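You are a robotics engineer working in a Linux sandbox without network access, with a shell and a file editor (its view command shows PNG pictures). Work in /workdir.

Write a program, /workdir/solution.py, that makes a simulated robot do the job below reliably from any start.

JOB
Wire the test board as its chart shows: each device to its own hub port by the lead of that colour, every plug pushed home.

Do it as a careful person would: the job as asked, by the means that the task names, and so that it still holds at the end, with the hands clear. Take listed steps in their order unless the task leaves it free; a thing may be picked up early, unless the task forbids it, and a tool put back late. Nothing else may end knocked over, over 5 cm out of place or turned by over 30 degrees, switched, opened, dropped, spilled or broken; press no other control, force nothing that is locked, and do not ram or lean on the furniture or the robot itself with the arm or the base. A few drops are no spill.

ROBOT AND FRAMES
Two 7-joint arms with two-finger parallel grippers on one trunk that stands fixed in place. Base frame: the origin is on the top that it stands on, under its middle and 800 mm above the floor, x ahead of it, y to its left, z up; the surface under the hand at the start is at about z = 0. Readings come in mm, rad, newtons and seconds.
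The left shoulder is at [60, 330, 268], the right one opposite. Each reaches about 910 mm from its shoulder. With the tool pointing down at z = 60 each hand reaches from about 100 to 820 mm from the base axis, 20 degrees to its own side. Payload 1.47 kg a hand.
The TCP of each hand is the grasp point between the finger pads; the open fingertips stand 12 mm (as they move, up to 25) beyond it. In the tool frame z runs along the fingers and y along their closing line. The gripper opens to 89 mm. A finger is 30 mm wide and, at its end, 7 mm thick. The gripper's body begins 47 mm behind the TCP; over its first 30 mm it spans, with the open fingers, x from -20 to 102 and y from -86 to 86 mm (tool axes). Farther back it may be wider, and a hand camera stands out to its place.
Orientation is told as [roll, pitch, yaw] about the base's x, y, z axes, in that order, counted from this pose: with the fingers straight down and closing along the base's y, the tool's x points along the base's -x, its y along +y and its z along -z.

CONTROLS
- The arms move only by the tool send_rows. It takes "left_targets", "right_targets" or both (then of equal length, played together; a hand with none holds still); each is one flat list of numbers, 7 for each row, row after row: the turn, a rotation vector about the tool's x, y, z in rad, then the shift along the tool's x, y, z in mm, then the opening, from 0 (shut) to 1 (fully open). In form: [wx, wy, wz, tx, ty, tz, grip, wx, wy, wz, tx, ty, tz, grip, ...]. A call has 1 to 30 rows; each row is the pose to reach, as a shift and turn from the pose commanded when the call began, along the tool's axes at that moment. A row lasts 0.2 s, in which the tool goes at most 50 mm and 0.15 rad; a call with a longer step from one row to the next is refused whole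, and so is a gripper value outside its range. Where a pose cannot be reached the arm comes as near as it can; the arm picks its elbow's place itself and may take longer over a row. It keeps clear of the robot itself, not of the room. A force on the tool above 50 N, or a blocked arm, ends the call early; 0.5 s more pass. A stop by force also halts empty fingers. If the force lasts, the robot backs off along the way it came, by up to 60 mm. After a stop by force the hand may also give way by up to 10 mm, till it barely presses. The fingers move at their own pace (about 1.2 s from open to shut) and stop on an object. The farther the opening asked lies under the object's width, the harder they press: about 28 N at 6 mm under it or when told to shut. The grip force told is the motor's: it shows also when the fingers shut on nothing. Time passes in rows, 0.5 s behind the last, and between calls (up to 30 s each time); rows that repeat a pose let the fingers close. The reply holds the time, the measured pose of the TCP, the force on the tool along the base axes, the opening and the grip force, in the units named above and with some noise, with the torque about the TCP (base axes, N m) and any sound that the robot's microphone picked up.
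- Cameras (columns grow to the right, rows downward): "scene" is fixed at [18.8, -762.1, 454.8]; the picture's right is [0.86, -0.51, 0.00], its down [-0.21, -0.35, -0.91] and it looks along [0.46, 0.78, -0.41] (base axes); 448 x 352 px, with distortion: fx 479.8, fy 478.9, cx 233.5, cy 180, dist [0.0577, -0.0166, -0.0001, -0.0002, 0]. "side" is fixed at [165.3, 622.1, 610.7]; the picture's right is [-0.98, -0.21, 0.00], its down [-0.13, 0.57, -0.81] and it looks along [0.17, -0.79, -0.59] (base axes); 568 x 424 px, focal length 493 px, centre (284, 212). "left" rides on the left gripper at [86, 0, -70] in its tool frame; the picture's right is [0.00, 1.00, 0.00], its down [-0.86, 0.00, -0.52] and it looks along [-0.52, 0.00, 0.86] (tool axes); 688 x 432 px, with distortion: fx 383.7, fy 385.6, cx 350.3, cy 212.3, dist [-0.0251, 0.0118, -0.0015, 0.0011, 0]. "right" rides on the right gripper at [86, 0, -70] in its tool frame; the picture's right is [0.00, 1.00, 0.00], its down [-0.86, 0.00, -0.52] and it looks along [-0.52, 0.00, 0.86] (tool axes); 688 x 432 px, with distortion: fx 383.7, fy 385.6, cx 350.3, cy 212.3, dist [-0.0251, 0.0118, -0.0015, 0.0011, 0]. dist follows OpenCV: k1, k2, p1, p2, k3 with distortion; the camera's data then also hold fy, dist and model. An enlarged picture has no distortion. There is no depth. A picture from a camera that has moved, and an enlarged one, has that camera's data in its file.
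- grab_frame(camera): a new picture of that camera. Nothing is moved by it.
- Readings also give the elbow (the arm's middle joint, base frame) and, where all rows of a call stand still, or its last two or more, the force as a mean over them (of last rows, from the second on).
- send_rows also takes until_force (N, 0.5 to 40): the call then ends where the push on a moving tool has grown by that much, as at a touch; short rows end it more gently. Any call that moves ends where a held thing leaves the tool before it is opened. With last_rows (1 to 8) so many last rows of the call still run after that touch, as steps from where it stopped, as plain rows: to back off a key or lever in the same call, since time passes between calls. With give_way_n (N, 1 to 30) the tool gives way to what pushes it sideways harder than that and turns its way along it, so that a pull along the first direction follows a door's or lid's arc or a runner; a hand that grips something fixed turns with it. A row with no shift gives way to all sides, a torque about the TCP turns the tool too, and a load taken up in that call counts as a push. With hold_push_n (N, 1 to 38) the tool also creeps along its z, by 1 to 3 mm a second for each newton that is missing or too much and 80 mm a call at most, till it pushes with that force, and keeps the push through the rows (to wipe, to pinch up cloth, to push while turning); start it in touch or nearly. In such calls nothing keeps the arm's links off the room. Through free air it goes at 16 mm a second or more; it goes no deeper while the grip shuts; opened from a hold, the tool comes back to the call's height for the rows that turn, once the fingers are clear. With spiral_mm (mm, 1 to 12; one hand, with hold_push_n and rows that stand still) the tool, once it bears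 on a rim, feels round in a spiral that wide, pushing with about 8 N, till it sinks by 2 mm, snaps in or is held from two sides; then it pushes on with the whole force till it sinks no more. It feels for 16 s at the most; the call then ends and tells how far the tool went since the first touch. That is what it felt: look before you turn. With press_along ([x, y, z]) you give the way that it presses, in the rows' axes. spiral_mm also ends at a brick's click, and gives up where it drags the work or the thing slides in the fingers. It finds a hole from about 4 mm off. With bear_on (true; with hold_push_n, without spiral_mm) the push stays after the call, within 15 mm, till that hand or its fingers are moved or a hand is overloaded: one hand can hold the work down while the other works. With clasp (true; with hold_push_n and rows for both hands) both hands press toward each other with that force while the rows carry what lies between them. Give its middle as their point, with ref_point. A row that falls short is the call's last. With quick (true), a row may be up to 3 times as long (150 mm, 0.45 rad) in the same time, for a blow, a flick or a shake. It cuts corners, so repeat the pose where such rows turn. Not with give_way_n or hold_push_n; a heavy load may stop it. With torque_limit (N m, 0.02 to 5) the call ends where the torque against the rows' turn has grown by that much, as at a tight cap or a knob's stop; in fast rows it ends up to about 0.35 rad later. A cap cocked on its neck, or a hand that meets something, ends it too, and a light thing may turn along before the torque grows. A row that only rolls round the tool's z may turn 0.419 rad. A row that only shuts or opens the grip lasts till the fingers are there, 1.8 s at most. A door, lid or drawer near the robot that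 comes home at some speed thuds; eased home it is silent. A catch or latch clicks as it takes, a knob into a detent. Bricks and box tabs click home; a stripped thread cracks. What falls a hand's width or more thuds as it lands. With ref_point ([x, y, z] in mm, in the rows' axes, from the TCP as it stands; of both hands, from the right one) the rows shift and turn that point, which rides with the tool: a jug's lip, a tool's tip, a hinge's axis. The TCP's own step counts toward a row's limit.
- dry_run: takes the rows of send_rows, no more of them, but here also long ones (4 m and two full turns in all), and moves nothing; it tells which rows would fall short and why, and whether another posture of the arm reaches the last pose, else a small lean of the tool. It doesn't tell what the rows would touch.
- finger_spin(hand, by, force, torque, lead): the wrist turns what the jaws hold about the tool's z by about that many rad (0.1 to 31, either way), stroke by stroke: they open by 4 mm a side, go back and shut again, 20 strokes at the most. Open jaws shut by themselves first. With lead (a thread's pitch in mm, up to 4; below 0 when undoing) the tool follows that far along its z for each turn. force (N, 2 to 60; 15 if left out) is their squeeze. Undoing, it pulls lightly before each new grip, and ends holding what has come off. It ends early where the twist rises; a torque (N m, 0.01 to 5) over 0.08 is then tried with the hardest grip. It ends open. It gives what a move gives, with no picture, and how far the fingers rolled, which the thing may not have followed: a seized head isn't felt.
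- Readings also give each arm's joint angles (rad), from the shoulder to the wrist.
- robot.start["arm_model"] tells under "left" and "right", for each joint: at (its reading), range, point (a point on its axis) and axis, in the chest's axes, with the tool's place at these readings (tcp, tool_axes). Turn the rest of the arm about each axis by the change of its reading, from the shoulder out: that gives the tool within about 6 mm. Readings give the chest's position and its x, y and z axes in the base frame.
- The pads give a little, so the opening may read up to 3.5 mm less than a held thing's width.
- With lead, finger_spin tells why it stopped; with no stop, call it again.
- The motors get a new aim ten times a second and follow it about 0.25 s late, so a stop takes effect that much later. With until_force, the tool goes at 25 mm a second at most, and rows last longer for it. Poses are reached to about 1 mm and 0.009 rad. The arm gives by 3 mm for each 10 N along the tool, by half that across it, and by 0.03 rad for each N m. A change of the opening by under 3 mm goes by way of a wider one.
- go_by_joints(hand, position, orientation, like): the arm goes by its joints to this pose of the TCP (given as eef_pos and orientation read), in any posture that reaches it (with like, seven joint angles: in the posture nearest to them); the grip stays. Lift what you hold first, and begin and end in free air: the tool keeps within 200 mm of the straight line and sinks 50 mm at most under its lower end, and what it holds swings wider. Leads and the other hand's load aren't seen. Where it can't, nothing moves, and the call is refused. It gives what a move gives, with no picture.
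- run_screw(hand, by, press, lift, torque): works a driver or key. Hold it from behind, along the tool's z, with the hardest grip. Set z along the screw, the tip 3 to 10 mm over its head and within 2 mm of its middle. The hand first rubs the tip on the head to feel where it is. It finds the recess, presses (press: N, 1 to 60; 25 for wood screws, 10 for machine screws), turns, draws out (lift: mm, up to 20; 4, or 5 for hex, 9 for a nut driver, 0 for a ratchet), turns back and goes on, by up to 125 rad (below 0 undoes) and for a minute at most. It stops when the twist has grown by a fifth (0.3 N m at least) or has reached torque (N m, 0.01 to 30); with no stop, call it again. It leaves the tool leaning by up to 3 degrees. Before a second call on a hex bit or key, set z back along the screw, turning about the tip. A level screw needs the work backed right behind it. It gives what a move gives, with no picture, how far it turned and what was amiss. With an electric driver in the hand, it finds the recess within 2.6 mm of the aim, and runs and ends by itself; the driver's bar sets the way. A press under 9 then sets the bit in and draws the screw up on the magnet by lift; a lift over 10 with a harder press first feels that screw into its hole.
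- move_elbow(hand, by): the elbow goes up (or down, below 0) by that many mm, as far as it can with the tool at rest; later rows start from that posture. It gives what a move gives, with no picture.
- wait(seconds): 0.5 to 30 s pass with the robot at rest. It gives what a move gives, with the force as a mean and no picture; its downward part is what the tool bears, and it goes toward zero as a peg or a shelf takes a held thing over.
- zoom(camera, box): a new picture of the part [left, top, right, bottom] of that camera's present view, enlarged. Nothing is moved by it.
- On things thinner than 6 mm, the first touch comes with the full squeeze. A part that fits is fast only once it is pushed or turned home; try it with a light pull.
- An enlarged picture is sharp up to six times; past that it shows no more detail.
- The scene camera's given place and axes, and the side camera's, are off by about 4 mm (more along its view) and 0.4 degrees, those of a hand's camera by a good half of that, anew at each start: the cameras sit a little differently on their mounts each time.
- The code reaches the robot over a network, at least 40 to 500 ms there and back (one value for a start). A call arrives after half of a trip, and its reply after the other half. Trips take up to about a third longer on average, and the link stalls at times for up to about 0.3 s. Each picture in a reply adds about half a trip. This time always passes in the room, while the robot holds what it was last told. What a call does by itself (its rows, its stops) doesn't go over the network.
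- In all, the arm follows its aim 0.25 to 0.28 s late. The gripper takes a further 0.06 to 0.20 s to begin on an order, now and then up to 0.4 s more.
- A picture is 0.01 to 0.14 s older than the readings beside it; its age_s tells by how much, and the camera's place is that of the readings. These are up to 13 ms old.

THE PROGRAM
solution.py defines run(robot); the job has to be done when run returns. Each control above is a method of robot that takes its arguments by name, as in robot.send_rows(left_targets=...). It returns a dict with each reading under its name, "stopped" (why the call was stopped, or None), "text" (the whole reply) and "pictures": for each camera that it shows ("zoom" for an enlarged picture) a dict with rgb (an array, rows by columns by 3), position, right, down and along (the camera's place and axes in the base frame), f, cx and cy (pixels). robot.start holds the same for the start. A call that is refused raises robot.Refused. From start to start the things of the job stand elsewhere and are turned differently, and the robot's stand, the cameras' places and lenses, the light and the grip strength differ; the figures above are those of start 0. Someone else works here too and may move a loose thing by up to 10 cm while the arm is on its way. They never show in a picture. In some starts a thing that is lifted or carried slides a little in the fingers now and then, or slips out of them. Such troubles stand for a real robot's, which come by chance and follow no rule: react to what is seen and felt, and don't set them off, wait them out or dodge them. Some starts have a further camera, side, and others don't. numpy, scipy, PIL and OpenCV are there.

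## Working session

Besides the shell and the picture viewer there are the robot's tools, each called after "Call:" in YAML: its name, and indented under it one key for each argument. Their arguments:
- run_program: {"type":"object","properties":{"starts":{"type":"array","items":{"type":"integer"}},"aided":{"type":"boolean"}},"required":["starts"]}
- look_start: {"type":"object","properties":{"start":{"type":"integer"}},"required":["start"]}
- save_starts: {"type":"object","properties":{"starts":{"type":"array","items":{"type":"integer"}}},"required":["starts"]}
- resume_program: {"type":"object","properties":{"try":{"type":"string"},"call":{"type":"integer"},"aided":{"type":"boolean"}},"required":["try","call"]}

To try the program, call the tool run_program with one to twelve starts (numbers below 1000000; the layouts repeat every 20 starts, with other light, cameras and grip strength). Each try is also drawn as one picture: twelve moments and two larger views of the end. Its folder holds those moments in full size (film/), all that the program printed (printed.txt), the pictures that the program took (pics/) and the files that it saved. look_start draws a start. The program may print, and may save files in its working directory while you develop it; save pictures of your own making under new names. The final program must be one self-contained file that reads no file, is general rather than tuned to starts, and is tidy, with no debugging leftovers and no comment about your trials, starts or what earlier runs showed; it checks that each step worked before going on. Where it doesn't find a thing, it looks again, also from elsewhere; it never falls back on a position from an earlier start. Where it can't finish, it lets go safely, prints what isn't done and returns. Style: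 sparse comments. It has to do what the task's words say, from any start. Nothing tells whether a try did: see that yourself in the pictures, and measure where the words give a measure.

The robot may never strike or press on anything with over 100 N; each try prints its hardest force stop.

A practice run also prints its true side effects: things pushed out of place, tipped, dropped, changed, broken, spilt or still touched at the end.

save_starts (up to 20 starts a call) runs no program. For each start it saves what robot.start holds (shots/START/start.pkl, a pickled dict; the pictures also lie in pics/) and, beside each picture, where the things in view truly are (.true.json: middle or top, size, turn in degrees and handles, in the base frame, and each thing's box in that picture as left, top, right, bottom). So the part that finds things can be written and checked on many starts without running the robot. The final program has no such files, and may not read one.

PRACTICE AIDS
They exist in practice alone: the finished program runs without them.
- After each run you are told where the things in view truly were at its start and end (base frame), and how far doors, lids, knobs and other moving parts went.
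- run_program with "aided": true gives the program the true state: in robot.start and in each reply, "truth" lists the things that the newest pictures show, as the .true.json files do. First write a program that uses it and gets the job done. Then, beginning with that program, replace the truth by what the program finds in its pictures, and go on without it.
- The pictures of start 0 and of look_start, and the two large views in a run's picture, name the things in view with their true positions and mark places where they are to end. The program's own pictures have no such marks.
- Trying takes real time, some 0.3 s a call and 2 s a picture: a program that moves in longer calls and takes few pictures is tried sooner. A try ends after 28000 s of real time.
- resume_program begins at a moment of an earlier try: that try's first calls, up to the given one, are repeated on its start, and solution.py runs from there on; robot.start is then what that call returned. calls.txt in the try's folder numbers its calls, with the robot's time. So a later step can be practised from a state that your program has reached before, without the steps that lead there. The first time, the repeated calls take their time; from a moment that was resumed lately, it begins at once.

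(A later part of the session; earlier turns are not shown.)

View /workdir/v/a.png

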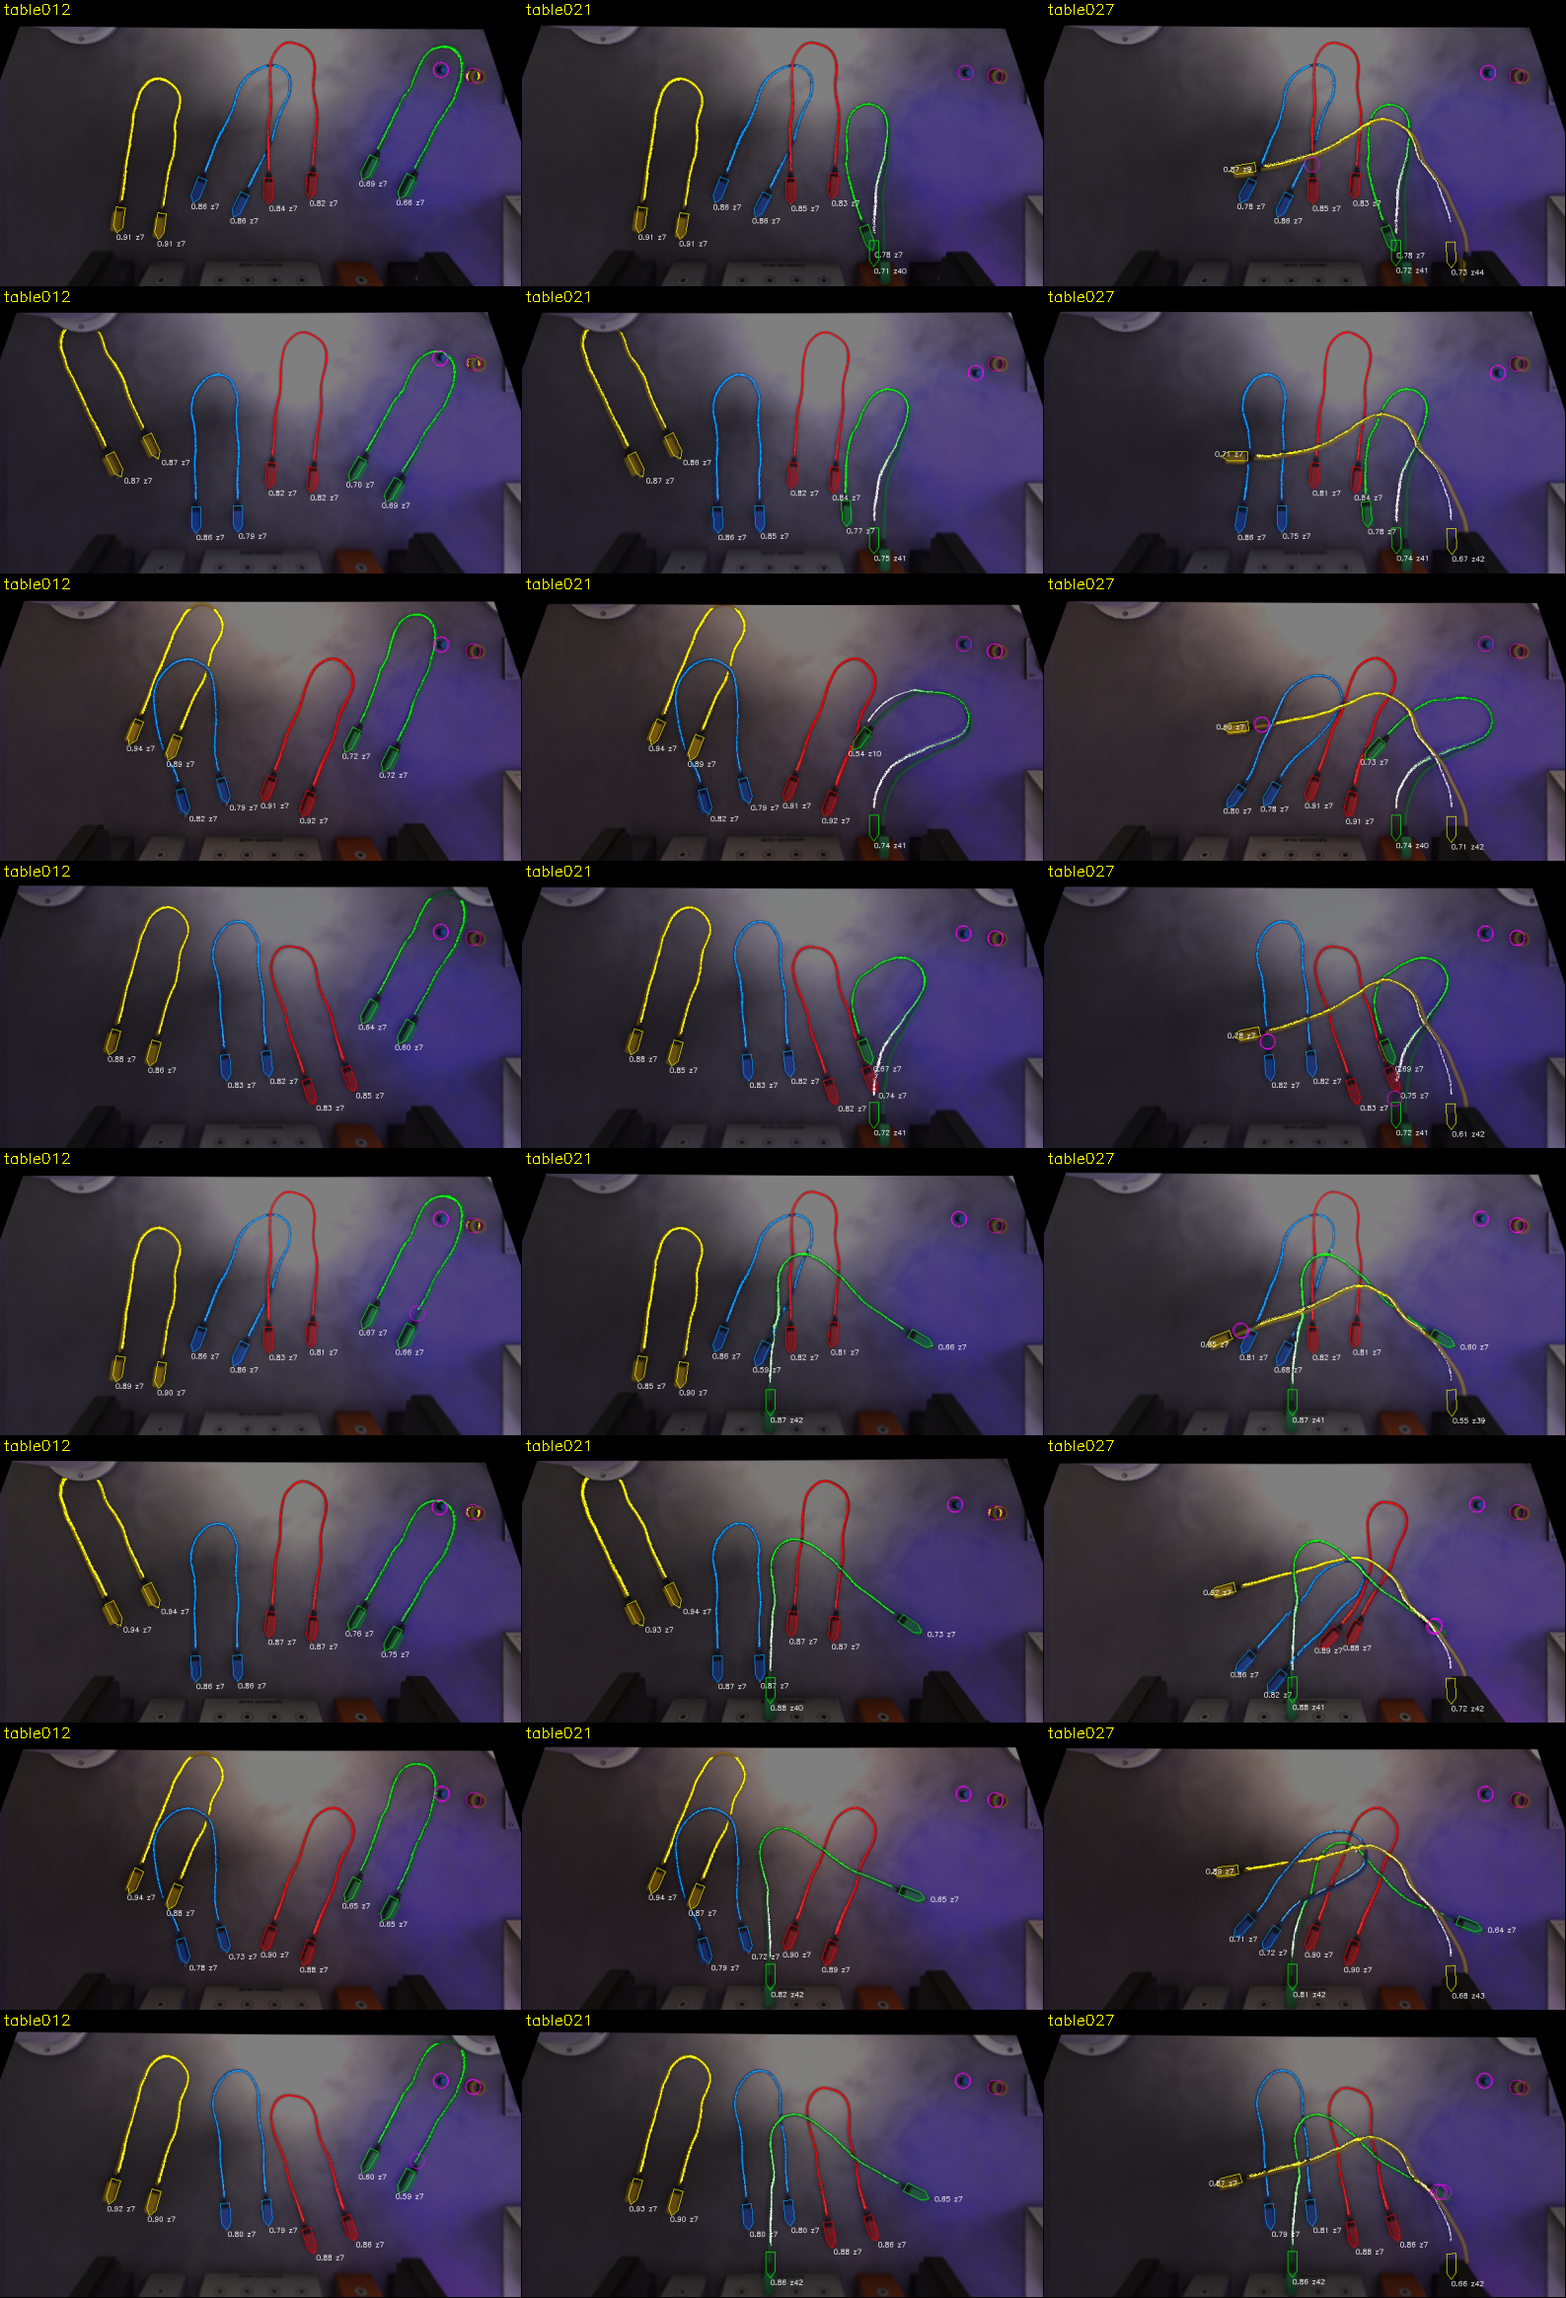

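```bash
cd /workdir; ls; ls src dev runs | head -120; wc -l src/*.py
```

```text
dev
pics
runs
shots
solution.py
src
start0
v
dev:
build.py
dbg.py
draw.py
e1.py
e2.py
e3.py
e4.py
e5.py
e6.py
e7.py
lib0.py
lib1.py
mont.py
off.py
p1.py
show.py
t1.py
t2.py
t3.py
t4.py
t5.py
t6.py
t7.py
t8.py
vis0.py

runs:
002_start0
003_start0
004_start0
005_start1
005_start13
005_start14
005_start16
005_start17
005_start3
005_start5
005_start9
006_start0
006_start12
006_start13
006_start14
006_start16
006_start18
006_start19
006_start2
006_start4
006_start6
007_start0
007_start1
007_start12
007_start13
007_start14
007_start18
007_start3
007_start7
008_start20
008_start22
008_start38
008_start39
008_start40
008_start42
008_start58
008_start59

src:
a_head.py
b_board.py
c_table.py
d_hand.py
e_plan.py
f_job.py
  123 src/a_head.py
  162 src/b_board.py
  234 src/c_table.py
   94 src/d_hand.py
   99 src/e_plan.py
  136 src/f_job.py
  848 total
```

```bash
cd /workdir; cat src/a_head.py src/b_board.py
```

```text
"""Wires the test board as its chart shows.

The right hand finds the sockets, calibrates its camera on them and reads the chart. Then it takes the
plugs one by one from the table and pushes each home, in an order that keeps loose plugs uncovered.
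Lengths are in mm, angles in rad.
"""
import functools
import itertools

import cv2
import numpy as np
from scipy import ndimage
from scipy.optimize import least_squares, linear_sum_assignment
from scipy.spatial import cKDTree
from scipy.spatial.transform import Rotation

UP = np.array([0., 0., 1.])
TOOL_DOWN = np.diag([-1., 1., -1.])
CAMERA_AT = np.array([86., 0., -70.])
CAMERA_TILT = 0.544
FULL_OPENING = 89.
FINGERTIP = 25.
COLOURS = ("red", "yellow", "green", "blue")

# A plug, along its axis from the middle of its body.
HALF_WIDTH, HALF_BODY, PIN_TIP, SLEEVE_END = 7., 15., 25., -27.
LEAD_LENGTH, CABLE_RADIUS = 410., 2.2
GRIP_DEPTH = 1.5
HOLE_RADIUS, RING_RADIUS, USUAL_SOCKET_HEIGHT, DEVICE_HEIGHT = 3.3, 8.5, 40., 90.


class Trouble(Exception):
    pass


def tool_axes(roll=0., pitch=0., yaw=0.):
    return Rotation.from_euler("xyz", [roll, pitch, yaw]).as_matrix() @ TOOL_DOWN


def heading(yaw):
    return np.array([np.cos(yaw), np.sin(yaw), 0.])


def wrap(angle):
    return (angle + np.pi) % (2 * np.pi) - np.pi


def turn(axes, goal_axes):
    return Rotation.from_matrix(axes.T @ goal_axes).as_rotvec()


class View:
    """A hand camera's picture; `mount` is the shift and turn of the camera against its given place."""

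    def __init__(self, picture, tool_at, tool, mount=np.zeros(6)):
        self.picture, self.tool_at, self.tool = picture, tool_at, tool
        self.rgb = np.ascontiguousarray(picture["rgb"][..., :3])
        u, _, vt = np.linalg.svd(np.array([picture["right"], picture["down"], picture["along"]], float))
        self.axes = u @ vt @ Rotation.from_rotvec(tool @ mount[3:]).as_matrix().T
        self.at = np.asarray(picture["position"], float) + tool @ mount[:3]
        self.focal = np.array([picture["f"], picture.get("fy", picture["f"])], float)
        self.centre = np.array([picture["cx"], picture["cy"]], float)
        self.dist = np.array(picture.get("dist", np.zeros(5)), float)

    def remounted(self, mount):
        return View(self.picture, self.tool_at, self.tool, mount)

    def project(self, points):
        q = (np.asarray(points, float) - self.at) @ self.axes.T
        depth = np.maximum(q[..., 2], 1.)
        x, y = np.clip(q[..., 0] / depth, -2, 2), np.clip(q[..., 1] / depth, -2, 2)
        k1, k2, p1, p2, k3 = self.dist
        r = x * x + y * y
        gain = 1 + r * (k1 + r * (k2 + r * k3))
        bent = [x * gain + 2 * p1 * x * y + p2 * (r + 2 * x * x), y * gain + 2 * p2 * x * y + p1 * (r + 2 * y * y)]
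        return np.stack(bent, -1) * self.focal + self.centre

    def rays(self, pixels):
        flat = (np.asarray(pixels, float).reshape(-1, 1, 2) - self.centre) / self.focal
        flat = cv2.undistortPoints(flat, np.eye(3), self.dist).reshape(-1, 2)
        return np.c_[flat, np.ones(len(flat))] @ self.axes

    def at_height(self, pixels, z):
        rays = self.rays(pixels)
        return self.at + rays * ((z - self.at[2]) / rays[:, 2:])

    def sees(self, points, margin=0.):
        pixels = self.project(points)
        size = np.array(self.rgb.shape[1::-1]) - 1.
        return np.all((pixels >= margin) & (pixels <= size - margin), -1)

    def sample(self, points, image=None):
        """The picture, or an image of its size, at a 2D array of points in space."""
        pixels = self.project(points).astype(np.float32)
        return cv2.remap(self.rgb if image is None else image, pixels[..., 0], pixels[..., 1], cv2.INTER_LINEAR)

    def detail(self, point, yaw):
        """Pixels to the square mm on an upright face at that point."""
        way = point - self.at
        return self.focal.prod() * (way @ heading(yaw)) / np.linalg.norm(way) ** 3

    def box_round(self, points):
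        pixels = self.project(points)
        size = self.rgb.shape[1::-1]
        return [int(v) for v in np.r_[np.clip(pixels.min(0), 0, size), np.clip(pixels.max(0), 0, size)]]


def upright_plane(middle, yaw, half_width, below, above, step):
    """Points of an upright plane that faces against `yaw`, laid out as one sees it from the front."""
    right = np.arange(-half_width, half_width + step / 2, step)
    up = np.arange(above, -below - step / 2, -step)
    return middle - right[None, :, None] * heading(yaw + np.pi / 2) + up[:, None, None] * UP


def brightness(rgb):
    return rgb.astype(np.float32) @ np.array([.35, .5, .15], np.float32)


def peaks(score, least, spacing):
    rows, cols = np.nonzero((score == ndimage.maximum_filter(score, spacing)) & (score > least))
    order = np.argsort(-score[rows, cols])
    return rows[order], cols[order]


def socket_likeness(grey, step):
    """Correlation of a front view with a dark hole in a light ring."""
    n = int(RING_RADIUS / step) + 1
    radius = np.hypot(*np.mgrid[-n:n + 1, -n:n + 1]) * step
    weight = (radius < RING_RADIUS - 1.2) / np.maximum(radius, HOLE_RADIUS)
    weight = (weight / weight.sum()).astype(np.float32)
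    pattern = np.clip((radius - HOLE_RADIUS) / 2.4 + .5, 0, 1)
    pattern -= (pattern * weight).sum()
    pattern /= np.sqrt((pattern ** 2 * weight).sum())
    mean = cv2.filter2D(grey, -1, weight)
    spread = np.maximum(cv2.filter2D(grey * grey, -1, weight) - mean ** 2, 0) + (.1 * mean + 2) ** 2
    return cv2.filter2D(grey, -1, (pattern * weight).astype(np.float32)) / np.sqrt(spread)


def find_socket_row(view):
    """Rough places of the best straight row of sockets, from left to right."""
    best, best_total = np.zeros((0, 3)), 0.
    for ahead in (215., 245., 280., 320., 365.):
        middle = np.array([view.at[0] + ahead, view.at[1], USUAL_SOCKET_HEIGHT])
        plane = upright_plane(middle, 0., 420., 110., 90., .7)
        score = socket_likeness(brightness(view.sample(plane)), .7) * view.sees(plane, 6)
        rows, cols = (index[:30] for index in peaks(score, .55, 25))
        if len(rows) < 4:
            continue
        spots = view.at_height(view.project(plane[rows, cols]), USUAL_SOCKET_HEIGHT)
        for a, b in itertools.combinations(spots, 2):
            run = b - a
            if abs(run[1]) < 100 or abs(run[0]) > .6 * abs(run[1]):
                continue
            on_line = np.nonzero(abs((spots - a) @ np.cross(UP, run)) < 3 * np.linalg.norm(run))[0][:8]
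            total = (score[rows, cols][on_line] - .4).sum()
            if total > best_total:
                best, best_total = spots[on_line], total
    return best[np.argsort(-best[:, 1])]


def sight_socket(view, near, yaw, reach=11.):
    """The pixel of the socket that lies near the given point, or None."""
    step = .25
    plane = upright_plane(near, yaw, reach + 9, reach + 9, reach + 9, step)
    score = socket_likeness(brightness(view.sample(plane)), step)
    edge = int(9 / step)
    inner = score[edge:-edge, edge:-edge]
    row, col = np.array(np.unravel_index(inner.argmax(), inner.shape)) + edge
    if score[row, col] < .7 or not view.sees(plane[row - 30:row + 31:30, col - 30:col + 31:30], 1).all():
        return None
    top = np.clip(score[row - 4:row + 5, col - 4:col + 5] - score[row, col] + .04, 0, None)
    return view.project((plane[row - 4:row + 5, col - 4:col + 5] * top[..., None]).sum((0, 1)) / top.sum())


def row_yaw(sockets):
    run = sockets[0] - sockets[-1]
    return float(np.arctan2(-run[0], run[1]))


def adjust(views, sockets, mount):
    """Fits the sockets' places and the camera's mount to all sightings; also gives their mean miss in px."""
    yaw = row_yaw(sockets)
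    sightings = []
    for view in views:
        pixels = [sight_socket(view.remounted(mount), socket, yaw) for socket in sockets]
        seen = [i for i, pixel in enumerate(pixels) if pixel is not None]
        if seen:
            sightings.append((view, seen, np.array([pixels[i] for i in seen])))
    counts = np.bincount([i for _, seen, _ in sightings for i in seen], minlength=len(sockets))

    def misses(values):
        places = values[6:].reshape(-1, 3)
        return [(view.remounted(values[:6]).project(places[seen]) - pixels).ravel() for view, seen, pixels in sightings]

    def residuals(values):
        places = values[6:].reshape(-1, 3)
        off_row = places - places.mean(0)
        return np.r_[np.concatenate(misses(values)) / .25, values[:3] / 2.5, values[3:6] / .005,
                     off_row @ heading(row_yaw(places)) / .5, off_row[:, 2] / .5, (places - sockets).ravel() / 50]

    if not sightings:
        return sockets, mount, counts, np.inf
    scale = np.r_[np.ones(3), np.full(3, .003), np.ones(sockets.size)]
    fit = least_squares(residuals, np.r_[mount, sockets.ravel()], x_scale=scale, loss="soft_l1", f_scale=2.).x
    return fit[6:].reshape(-1, 3), fit[:6], counts, float(np.abs(np.concatenate(misses(fit))).mean())


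def hub_ports(sockets):
    """Indices of the four sockets that stand closest together."""
    first = min(range(len(sockets) - 3), key=lambda i: np.linalg.norm(sockets[i + 3] - sockets[i]))
    return list(range(first, first + 4))


def words(grey):
    """The words of a line of print, each with a narrow margin and with the height of its letters."""
    contrast = abs(grey - np.median(grey[[0, -1]]))
    ink = contrast > np.percentile(contrast, 97) / 2
    rows = np.nonzero(ink.mean(1) > .08)[0]
    if len(rows) < 8:
        raise Trouble("a label of the chart can't be read")
    height, margin = np.ptp(rows) + 1, (np.ptp(rows) + 1) // 5
    cols = np.nonzero(ink[rows].any(0))[0]
    runs = np.split(cols, np.nonzero(np.diff(cols) > .33 * height)[0] + 1)
    padded = np.pad(grey, margin, constant_values=np.median(grey[[0, -1]]))
    return [(padded[rows[0]:rows[-1] + 2 * margin + 1, run[0]:run[-1] + 2 * margin + 1], height)
            for run in runs if np.ptp(run) > .5 * height]


def print_likeness(wanted, face):
    """How well all the wanted words are found on a face, in letters of one size."""
    best = 0.
    for size in np.geomspace(10, 40, 36):
        scaled = [cv2.resize(word, None, fx=size / height, fy=size / height, interpolation=cv2.INTER_AREA)
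                  for word, height in wanted]
        if scaled and all(np.less(word.shape, face.shape).all() for word in scaled):
            best = max(best, np.mean([cv2.matchTemplate(face, word, cv2.TM_CCOEFF_NORMED).max() for word in scaled]))
    return best


def chart_rows(view, sockets):
    """For each colour, the two ends of its line on the chart, on a plane behind the sockets."""
    yaw = row_yaw(sockets)
    plane = upright_plane(sockets.mean(0) + 90 * heading(yaw), yaw, 300., -50., 380., 1.)
    shares = colour_shares(view.sample(plane))
    rows = {}
    for colour, share in zip(COLOURS, shares):
        labels, _ = ndimage.label(ndimage.binary_opening(share > .5, np.ones((2, 9))))
        lines = [(r, c) for r, c in ndimage.find_objects(labels) if c.stop - c.start > 5.5 * (r.stop - r.start)
                 and c.stop - c.start > 80]
        if lines:
            r, c = max(lines, key=lambda box: box[1].stop - box[1].start)
            rows[colour] = plane[(r.start + r.stop) // 2, [c.start, c.stop - 1]]
    if len(rows) < len(COLOURS) or np.ptp([(ends - sockets[0]) @ heading(yaw + np.pi / 2)
                                           for ends in rows.values()], axis=0).max() > 8:
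        raise Trouble("the chart's four lines aren't all in view")
    return rows


def read_chart(chart_view, face_views, sockets):
    """For each colour, the indices of its hub port and of its device's socket."""
    rows, yaw = chart_rows(chart_view, sockets), row_yaw(sockets)
    left = heading(yaw + np.pi / 2)
    ports = hub_ports(sockets)
    devices = [i for i in range(len(sockets)) if i not in ports]

    def face(i):
        plane = upright_plane(sockets[i], yaw, 18 if i in ports else 34, -7, 42, .5)
        views = [view for view in face_views if view.sees(plane[::20, ::20]).all()] or face_views
        return brightness(max(views, key=lambda view: view.detail(sockets[i], yaw)).sample(plane))

    faces = [face(i) for i in range(len(sockets))]
    port_scores, device_scores = [], []
    for start, end in (rows[colour] for colour in COLOURS):
        unit = np.linalg.norm(end - start) / 130
        port, device = (words(brightness(chart_view.sample(upright_plane(middle, yaw, half * unit, 9.5 * unit, 9.5 * unit, .25))))
                        for middle, half in ((start + 25 * unit * left, 22), (end - 56 * unit * left, 52)))
        port_scores.append([print_likeness(port[-1:], faces[i]) for i in ports])
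        device_scores.append([print_likeness(device, faces[i]) for i in devices])
    choices = []
    for scores in map(np.array, (port_scores, device_scores)):
        chosen = linear_sum_assignment(-scores)
        if scores[chosen].min() < .68:
            raise Trouble("the chart's labels don't match those of the board")
        choices.append(chosen[1])
    return {colour: (ports[port], devices[device]) for colour, port, device in zip(COLOURS, *choices)}
```

```bash
cd /workdir; cat src/c_table.py
```

```text
def ramp(value, low, high):
    return np.clip((value - low) / (high - low), 0, 1)


def colour_shares(rgb):
    """How much each pixel shows of each lead colour."""
    smooth = cv2.GaussianBlur(rgb.astype(np.float32), (0, 0), .7)
    top = smooth.max(-1) + 15
    rg, gb = (smooth[..., 0] - smooth[..., 1]) / top, (smooth[..., 1] - smooth[..., 2]) / top
    red = ramp(rg, .2, .55) * ramp(gb, .2, .1)
    yellow = ramp(gb, .02, .36) * ramp(rg, .44, .34) * ramp(rg, -.2, -.1)
    green = ramp(rg, 0., -.34) * ramp(gb - rg, -.05, .1)
    blue = ramp(rg, .05, -.11) * ramp(gb, -.1, -.3) * ramp(rg - gb, .03, .13)
    # Green on a violet table has a blue fringe.
    blue *= 1 - cv2.dilate(ramp(green, .2, .5), np.ones((5, 5)))
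    return np.stack([red, yellow, green, blue])


def grid(*axes):
    return np.array(list(itertools.product(*axes)), float)


def box_corners(low, high):
    return grid(*zip(low, high))


PLUG_BOX = box_corners([-HALF_BODY - 3, -8.5, -8.5], [HALF_BODY + 2, 8.5, 8.5])


def coloured_spots(sight):
    """Points of a plug that show its colour to an eye in that direction, and their areas as seen."""
    along, across = np.linspace(-13.8, 13.8, 15), np.linspace(-5.8, 5.8, 7)
    end = grid([np.sign(sight[0]) * HALF_BODY], across, across)
    depth, radius = (np.arange(12.), np.linspace(5.2, 3.4, 12)) if sight[0] < 0 else (np.arange(10.), 2.5)
    off_axis = end[:, None, 1:] + depth[:, None] * sight[1:] / max(abs(sight[0]), .01)
    faces = [end[(np.linalg.norm(off_axis, axis=2) > radius).all(1)],
             grid(along, [np.sign(sight[1]) * 6.7], across), grid(along, across, [6.7])]
    cable = grid(SLEEVE_END - np.arange(1., 10., 2.), [-1.1, 1.1], [0.])
    areas = np.r_[np.repeat(abs(sight), [len(face) for face in faces]), np.full(len(cable), np.hypot(*sight[1:]))]
    return np.concatenate(faces + [cable]), areas / areas.sum()


class Plug:
    """A plug by the middle of its body; `rise` lifts the pin."""

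    def __init__(self, colour, at, yaw, rise=0., match=0.):
        self.colour, self.at, self.yaw, self.rise, self.match = colour, np.array(at, float), wrap(yaw), rise, match
        along = heading(yaw) * np.cos(rise) + UP * np.sin(rise)
        self.axes = np.array([along, heading(yaw + np.pi / 2), UP * np.cos(rise) - heading(yaw) * np.sin(rise)])

    def place(self, points):
        return self.at + np.asarray(points, float) @ self.axes

    def point(self, along):
        return self.at + along * self.axes[0]


class ColourView:
    """A view's lead colours, and which of its pixels the fingers leave free."""

    def __init__(self, view, opening):
        self.view, self.shares = view, colour_shares(view.rgb)
        self.free = np.ones(view.rgb.shape[:2], np.float32)
        reach = FINGERTIP if opening < 60 else 14.
        for side in (-1, 1):
            finger = box_corners([-16, side * opening / 2, -40], [17, side * (opening / 2 + 10), reach])
            links = box_corners([-16, side * opening / 2, -40], [17, side * (opening / 2 + 32), reach - 50])
            self.blank(view.tool_at + np.r_[finger, links] @ view.tool.T)

    def blank(self, corners):
        """Takes a known body out of what is left to explain."""
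        cv2.fillConvexPoly(self.free, cv2.convexHull(self.view.project(corners).round().astype(np.int32)), 0.)

    def shows(self, point):
        return self.view.sees(point, 5) and self.free[tuple(self.view.project(point)[::-1].astype(int))] > 0

    def matcher(self, near):
        """A function that tells how well a plug, and variants of its pose, fit the picture."""
        view, index = self.view, COLOURS.index(near.colour)
        distance = np.linalg.norm(near.at - view.at)
        votes = (2 * self.shares[index] - 1) * (1 - np.delete(self.shares, index, 0).max(0)) * self.free
        votes = cv2.GaussianBlur(votes, (0, 0), .6 * view.focal[0] / distance)

        def match(plug, changes):
            sight = view.at - plug.at
            spots, areas = coloured_spots(plug.axes @ sight / np.linalg.norm(sight))
            turned = spots + np.cross(changes[:, None, 3:], spots)
            points = plug.place(changes[:, None, :3] + turned)
            return view.sample(points, votes) @ areas * (distance / np.linalg.norm(points[:, 0] - view.at, axis=1)) ** .5

        return match


def climb(plug, score, steps):
    """The best pose near the plug's; `steps` are its first shifts and turns along the plug's axes."""
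    changes = grid(*[(0, -step, step) if step else (0,) for step in steps])
    for _ in range(24):
        scores = score(plug, changes)
        best = changes[scores.argmax()]
        plug = Plug(plug.colour, plug.place(best[:3]), plug.yaw + best[5], plug.rise - best[4], scores.max())
        if not best.any():
            changes = changes / 2
            if changes.max() < .1:
                break
    return plug


def fit_plug(looks, near, any_yaw=False, flat=True):
    """The plug pose near the given one that fits the looks best; it is taken to lie flat unless they object."""
    matchers = [look.matcher(near) for look in looks if look.shows(near.at)]
    if not matchers:
        return Plug(near.colour, near.at, near.yaw)

    def score(plug, changes):
        lift = plug.at[2] + changes[:, 2] - HALF_WIDTH
        return np.mean([match(plug, changes) for match in matchers], 0) - flat * np.where(lift < 0, -.03, .002) * lift

    steps = [2., 2., 2. * (len(matchers) > 1), 0, 0, .12]
    if any_yaw:
        changes = grid([-5, 0, 5], [-3, 0, 3], [0], [0], [0], [0])
        near = max((Plug(near.colour, near.at, yaw) for yaw in np.arange(-np.pi, np.pi, np.pi / 10)),
                   key=lambda plug: score(plug, changes).max())
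        near = climb(near, score, steps)
        back = climb(Plug(near.colour, near.at, near.yaw + np.pi), score, np.multiply(steps, .25))
        return max(near, back, key=lambda plug: plug.match)
    return climb(near, score, steps)


class Table:
    """What lies in front of the board: loose plugs, points of the cables, and small things."""

    def __init__(self, looks, board, seated):
        self.looks, self.board, self.seated = looks, board, seated
        for look in looks:
            look.blank(board.faces())
            for plug in seated:
                look.blank(plug.place(PLUG_BOX))
        self.plugs = [plug for colour in COLOURS for plug in
                      self.find_plugs(colour, 2 - sum(plug.colour == colour for plug in seated))]
        for look in looks:
            for plug in self.plugs:
                look.blank(plug.place(PLUG_BOX))
        self.cables, self.things = {}, []
        for colour in COLOURS:
            self.trace(colour)

    def evidence(self, colour, blur):
        """For each look, an image of the colour's share and of where that can be told."""
        index, images = COLOURS.index(colour), []
        for look in self.looks:
            known = cv2.erode(look.free * (1 - np.delete(look.shares, index, 0).max(0)), np.ones((2, 2)))
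            images.append(np.dstack([cv2.GaussianBlur(look.shares[index] * look.free, (0, 0), blur), known]))
        return images

    def agreement(self, points, images):
        """How well the looks agree that the colour is at these points, and how many can tell."""
        shares, known = np.moveaxis([look.view.sample(points, image) for look, image in zip(self.looks, images)], -1, 0)
        witnesses = known.sum(0)
        return np.exp((np.log(shares + .04) * known).sum(0) / (witnesses + 1e-6)), witnesses

    def find_plugs(self, colour, wanted):
        if not wanted:
            return []
        gaps, sides = np.mgrid[6:400:2., -480:480:2.]
        cells = self.board.point(gaps[..., None], sides[..., None], 0.)
        images, heights, layers = self.evidence(colour, 3.), (9., 22., 36.), []
        for z in heights:
            agreed, witnesses = self.agreement(cells + z * UP, images)
            layers.append(agreed * (witnesses > (.5 if z < 10 else 1.5)) - .002 * (z - heights[0]))
        level, thick = np.argmax(layers, 0), cv2.GaussianBlur(np.max(layers, 0), (0, 0), 1.2)
        found = []
        for row, col in list(zip(*peaks(thick, .42, 7)))[:wanted + 4]:
            near = Plug(colour, cells[row, col] + (heights[level[row, col]] - 2) * UP, 0.)
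            if all(np.linalg.norm((near.at - other.at)[:2]) > 12 for other in found):
                found.append(fit_plug(self.looks, near, any_yaw=True))
            if sum(plug.match > .7 for plug in found) >= wanted:
                break
        kept = []
        for plug in sorted(found, key=lambda plug: -plug.match):
            if plug.match > .4 and all(np.linalg.norm((plug.at - other.at)[:2]) > 12 for other in kept):
                plug.at[2] = HALF_WIDTH if plug.at[2] < HALF_WIDTH + 2.6 else plug.at[2] - .7
                kept.append(plug)
        return kept[:wanted]

    def trace(self, colour):
        """Finds the height of each middle pixel of a cable by the other looks."""
        images, heights, found = self.evidence(colour, .8), np.arange(2., 80., 2.), [np.zeros((0, 3))]
        for look, image in zip(self.looks, images):
            share, view = image[..., 0], look.view
            labels, _ = ndimage.label(ndimage.binary_dilation(share > .3, iterations=2))
            for label, box in enumerate(ndimage.find_objects(labels), 1):
                part = (labels[box] == label) & (share[box] > .3)
                if max(part.shape) < 30 and ndimage.distance_transform_edt(part).max() > 3.5:
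                    middle = np.argwhere(part).mean(0) + [box[0].start, box[1].start]
                    self.things.append(view.at_height(middle[::-1], 6.)[0])
                    share[box][labels[box] == label] = 0
            rows, cols = np.nonzero((share > .3) & (share > .93 * cv2.dilate(share, np.ones((3, 3)))))
            if not len(rows):
                continue
            rays = view.rays(np.c_[cols, rows])
            points = view.at + rays[:, None] * ((heights - view.at[2]) / rays[:, 2:])[..., None]
            agreed, witnesses = self.agreement(points, images)
            score = agreed / share[rows, cols, None] * (witnesses > 1.5)
            near_best = score > .88 * score.max(1, keepdims=True)
            level = near_best.argmax(1)
            level += np.argmax(np.take_along_axis(score, np.minimum(level[:, None] + np.arange(3), len(heights) - 1), 1), 1)
            chosen = np.arange(len(rows)), np.minimum(level, len(heights) - 1)
            found.append(points[chosen][score[chosen] > .7])
        points = np.concatenate(found)
        self.cables[colour] = points[cKDTree(points).query_ball_point(points, 4., return_length=True) >= 7]


class Board:
    def __init__(self, sockets):
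        self.sockets, self.yaw = sockets, row_yaw(sockets)
        self.middle, self.half_length = (sockets[0] + sockets[-1]) / 2, np.linalg.norm(sockets[0] - sockets[-1]) / 2
        self.inward, self.left = heading(self.yaw), heading(self.yaw + np.pi / 2)

    def point(self, gap, side, z):
        """The point that far before the sockets, left of the row's middle and above the table."""
        return self.middle * [1, 1, 0] - gap * self.inward + side * self.left + z * UP

    def faces(self):
        """Corners of the room that the devices take up."""
        corners = box_corners([0, -self.half_length - 45, 0], [-90, self.half_length + 45, DEVICE_HEIGHT])
        return self.point(*corners.T[..., None])

    def gap(self, points):
        return (self.middle - points) @ self.inward

    def home(self, colour, socket):
        return Plug(colour, self.sockets[socket] - HALF_BODY * self.inward, self.yaw)
```

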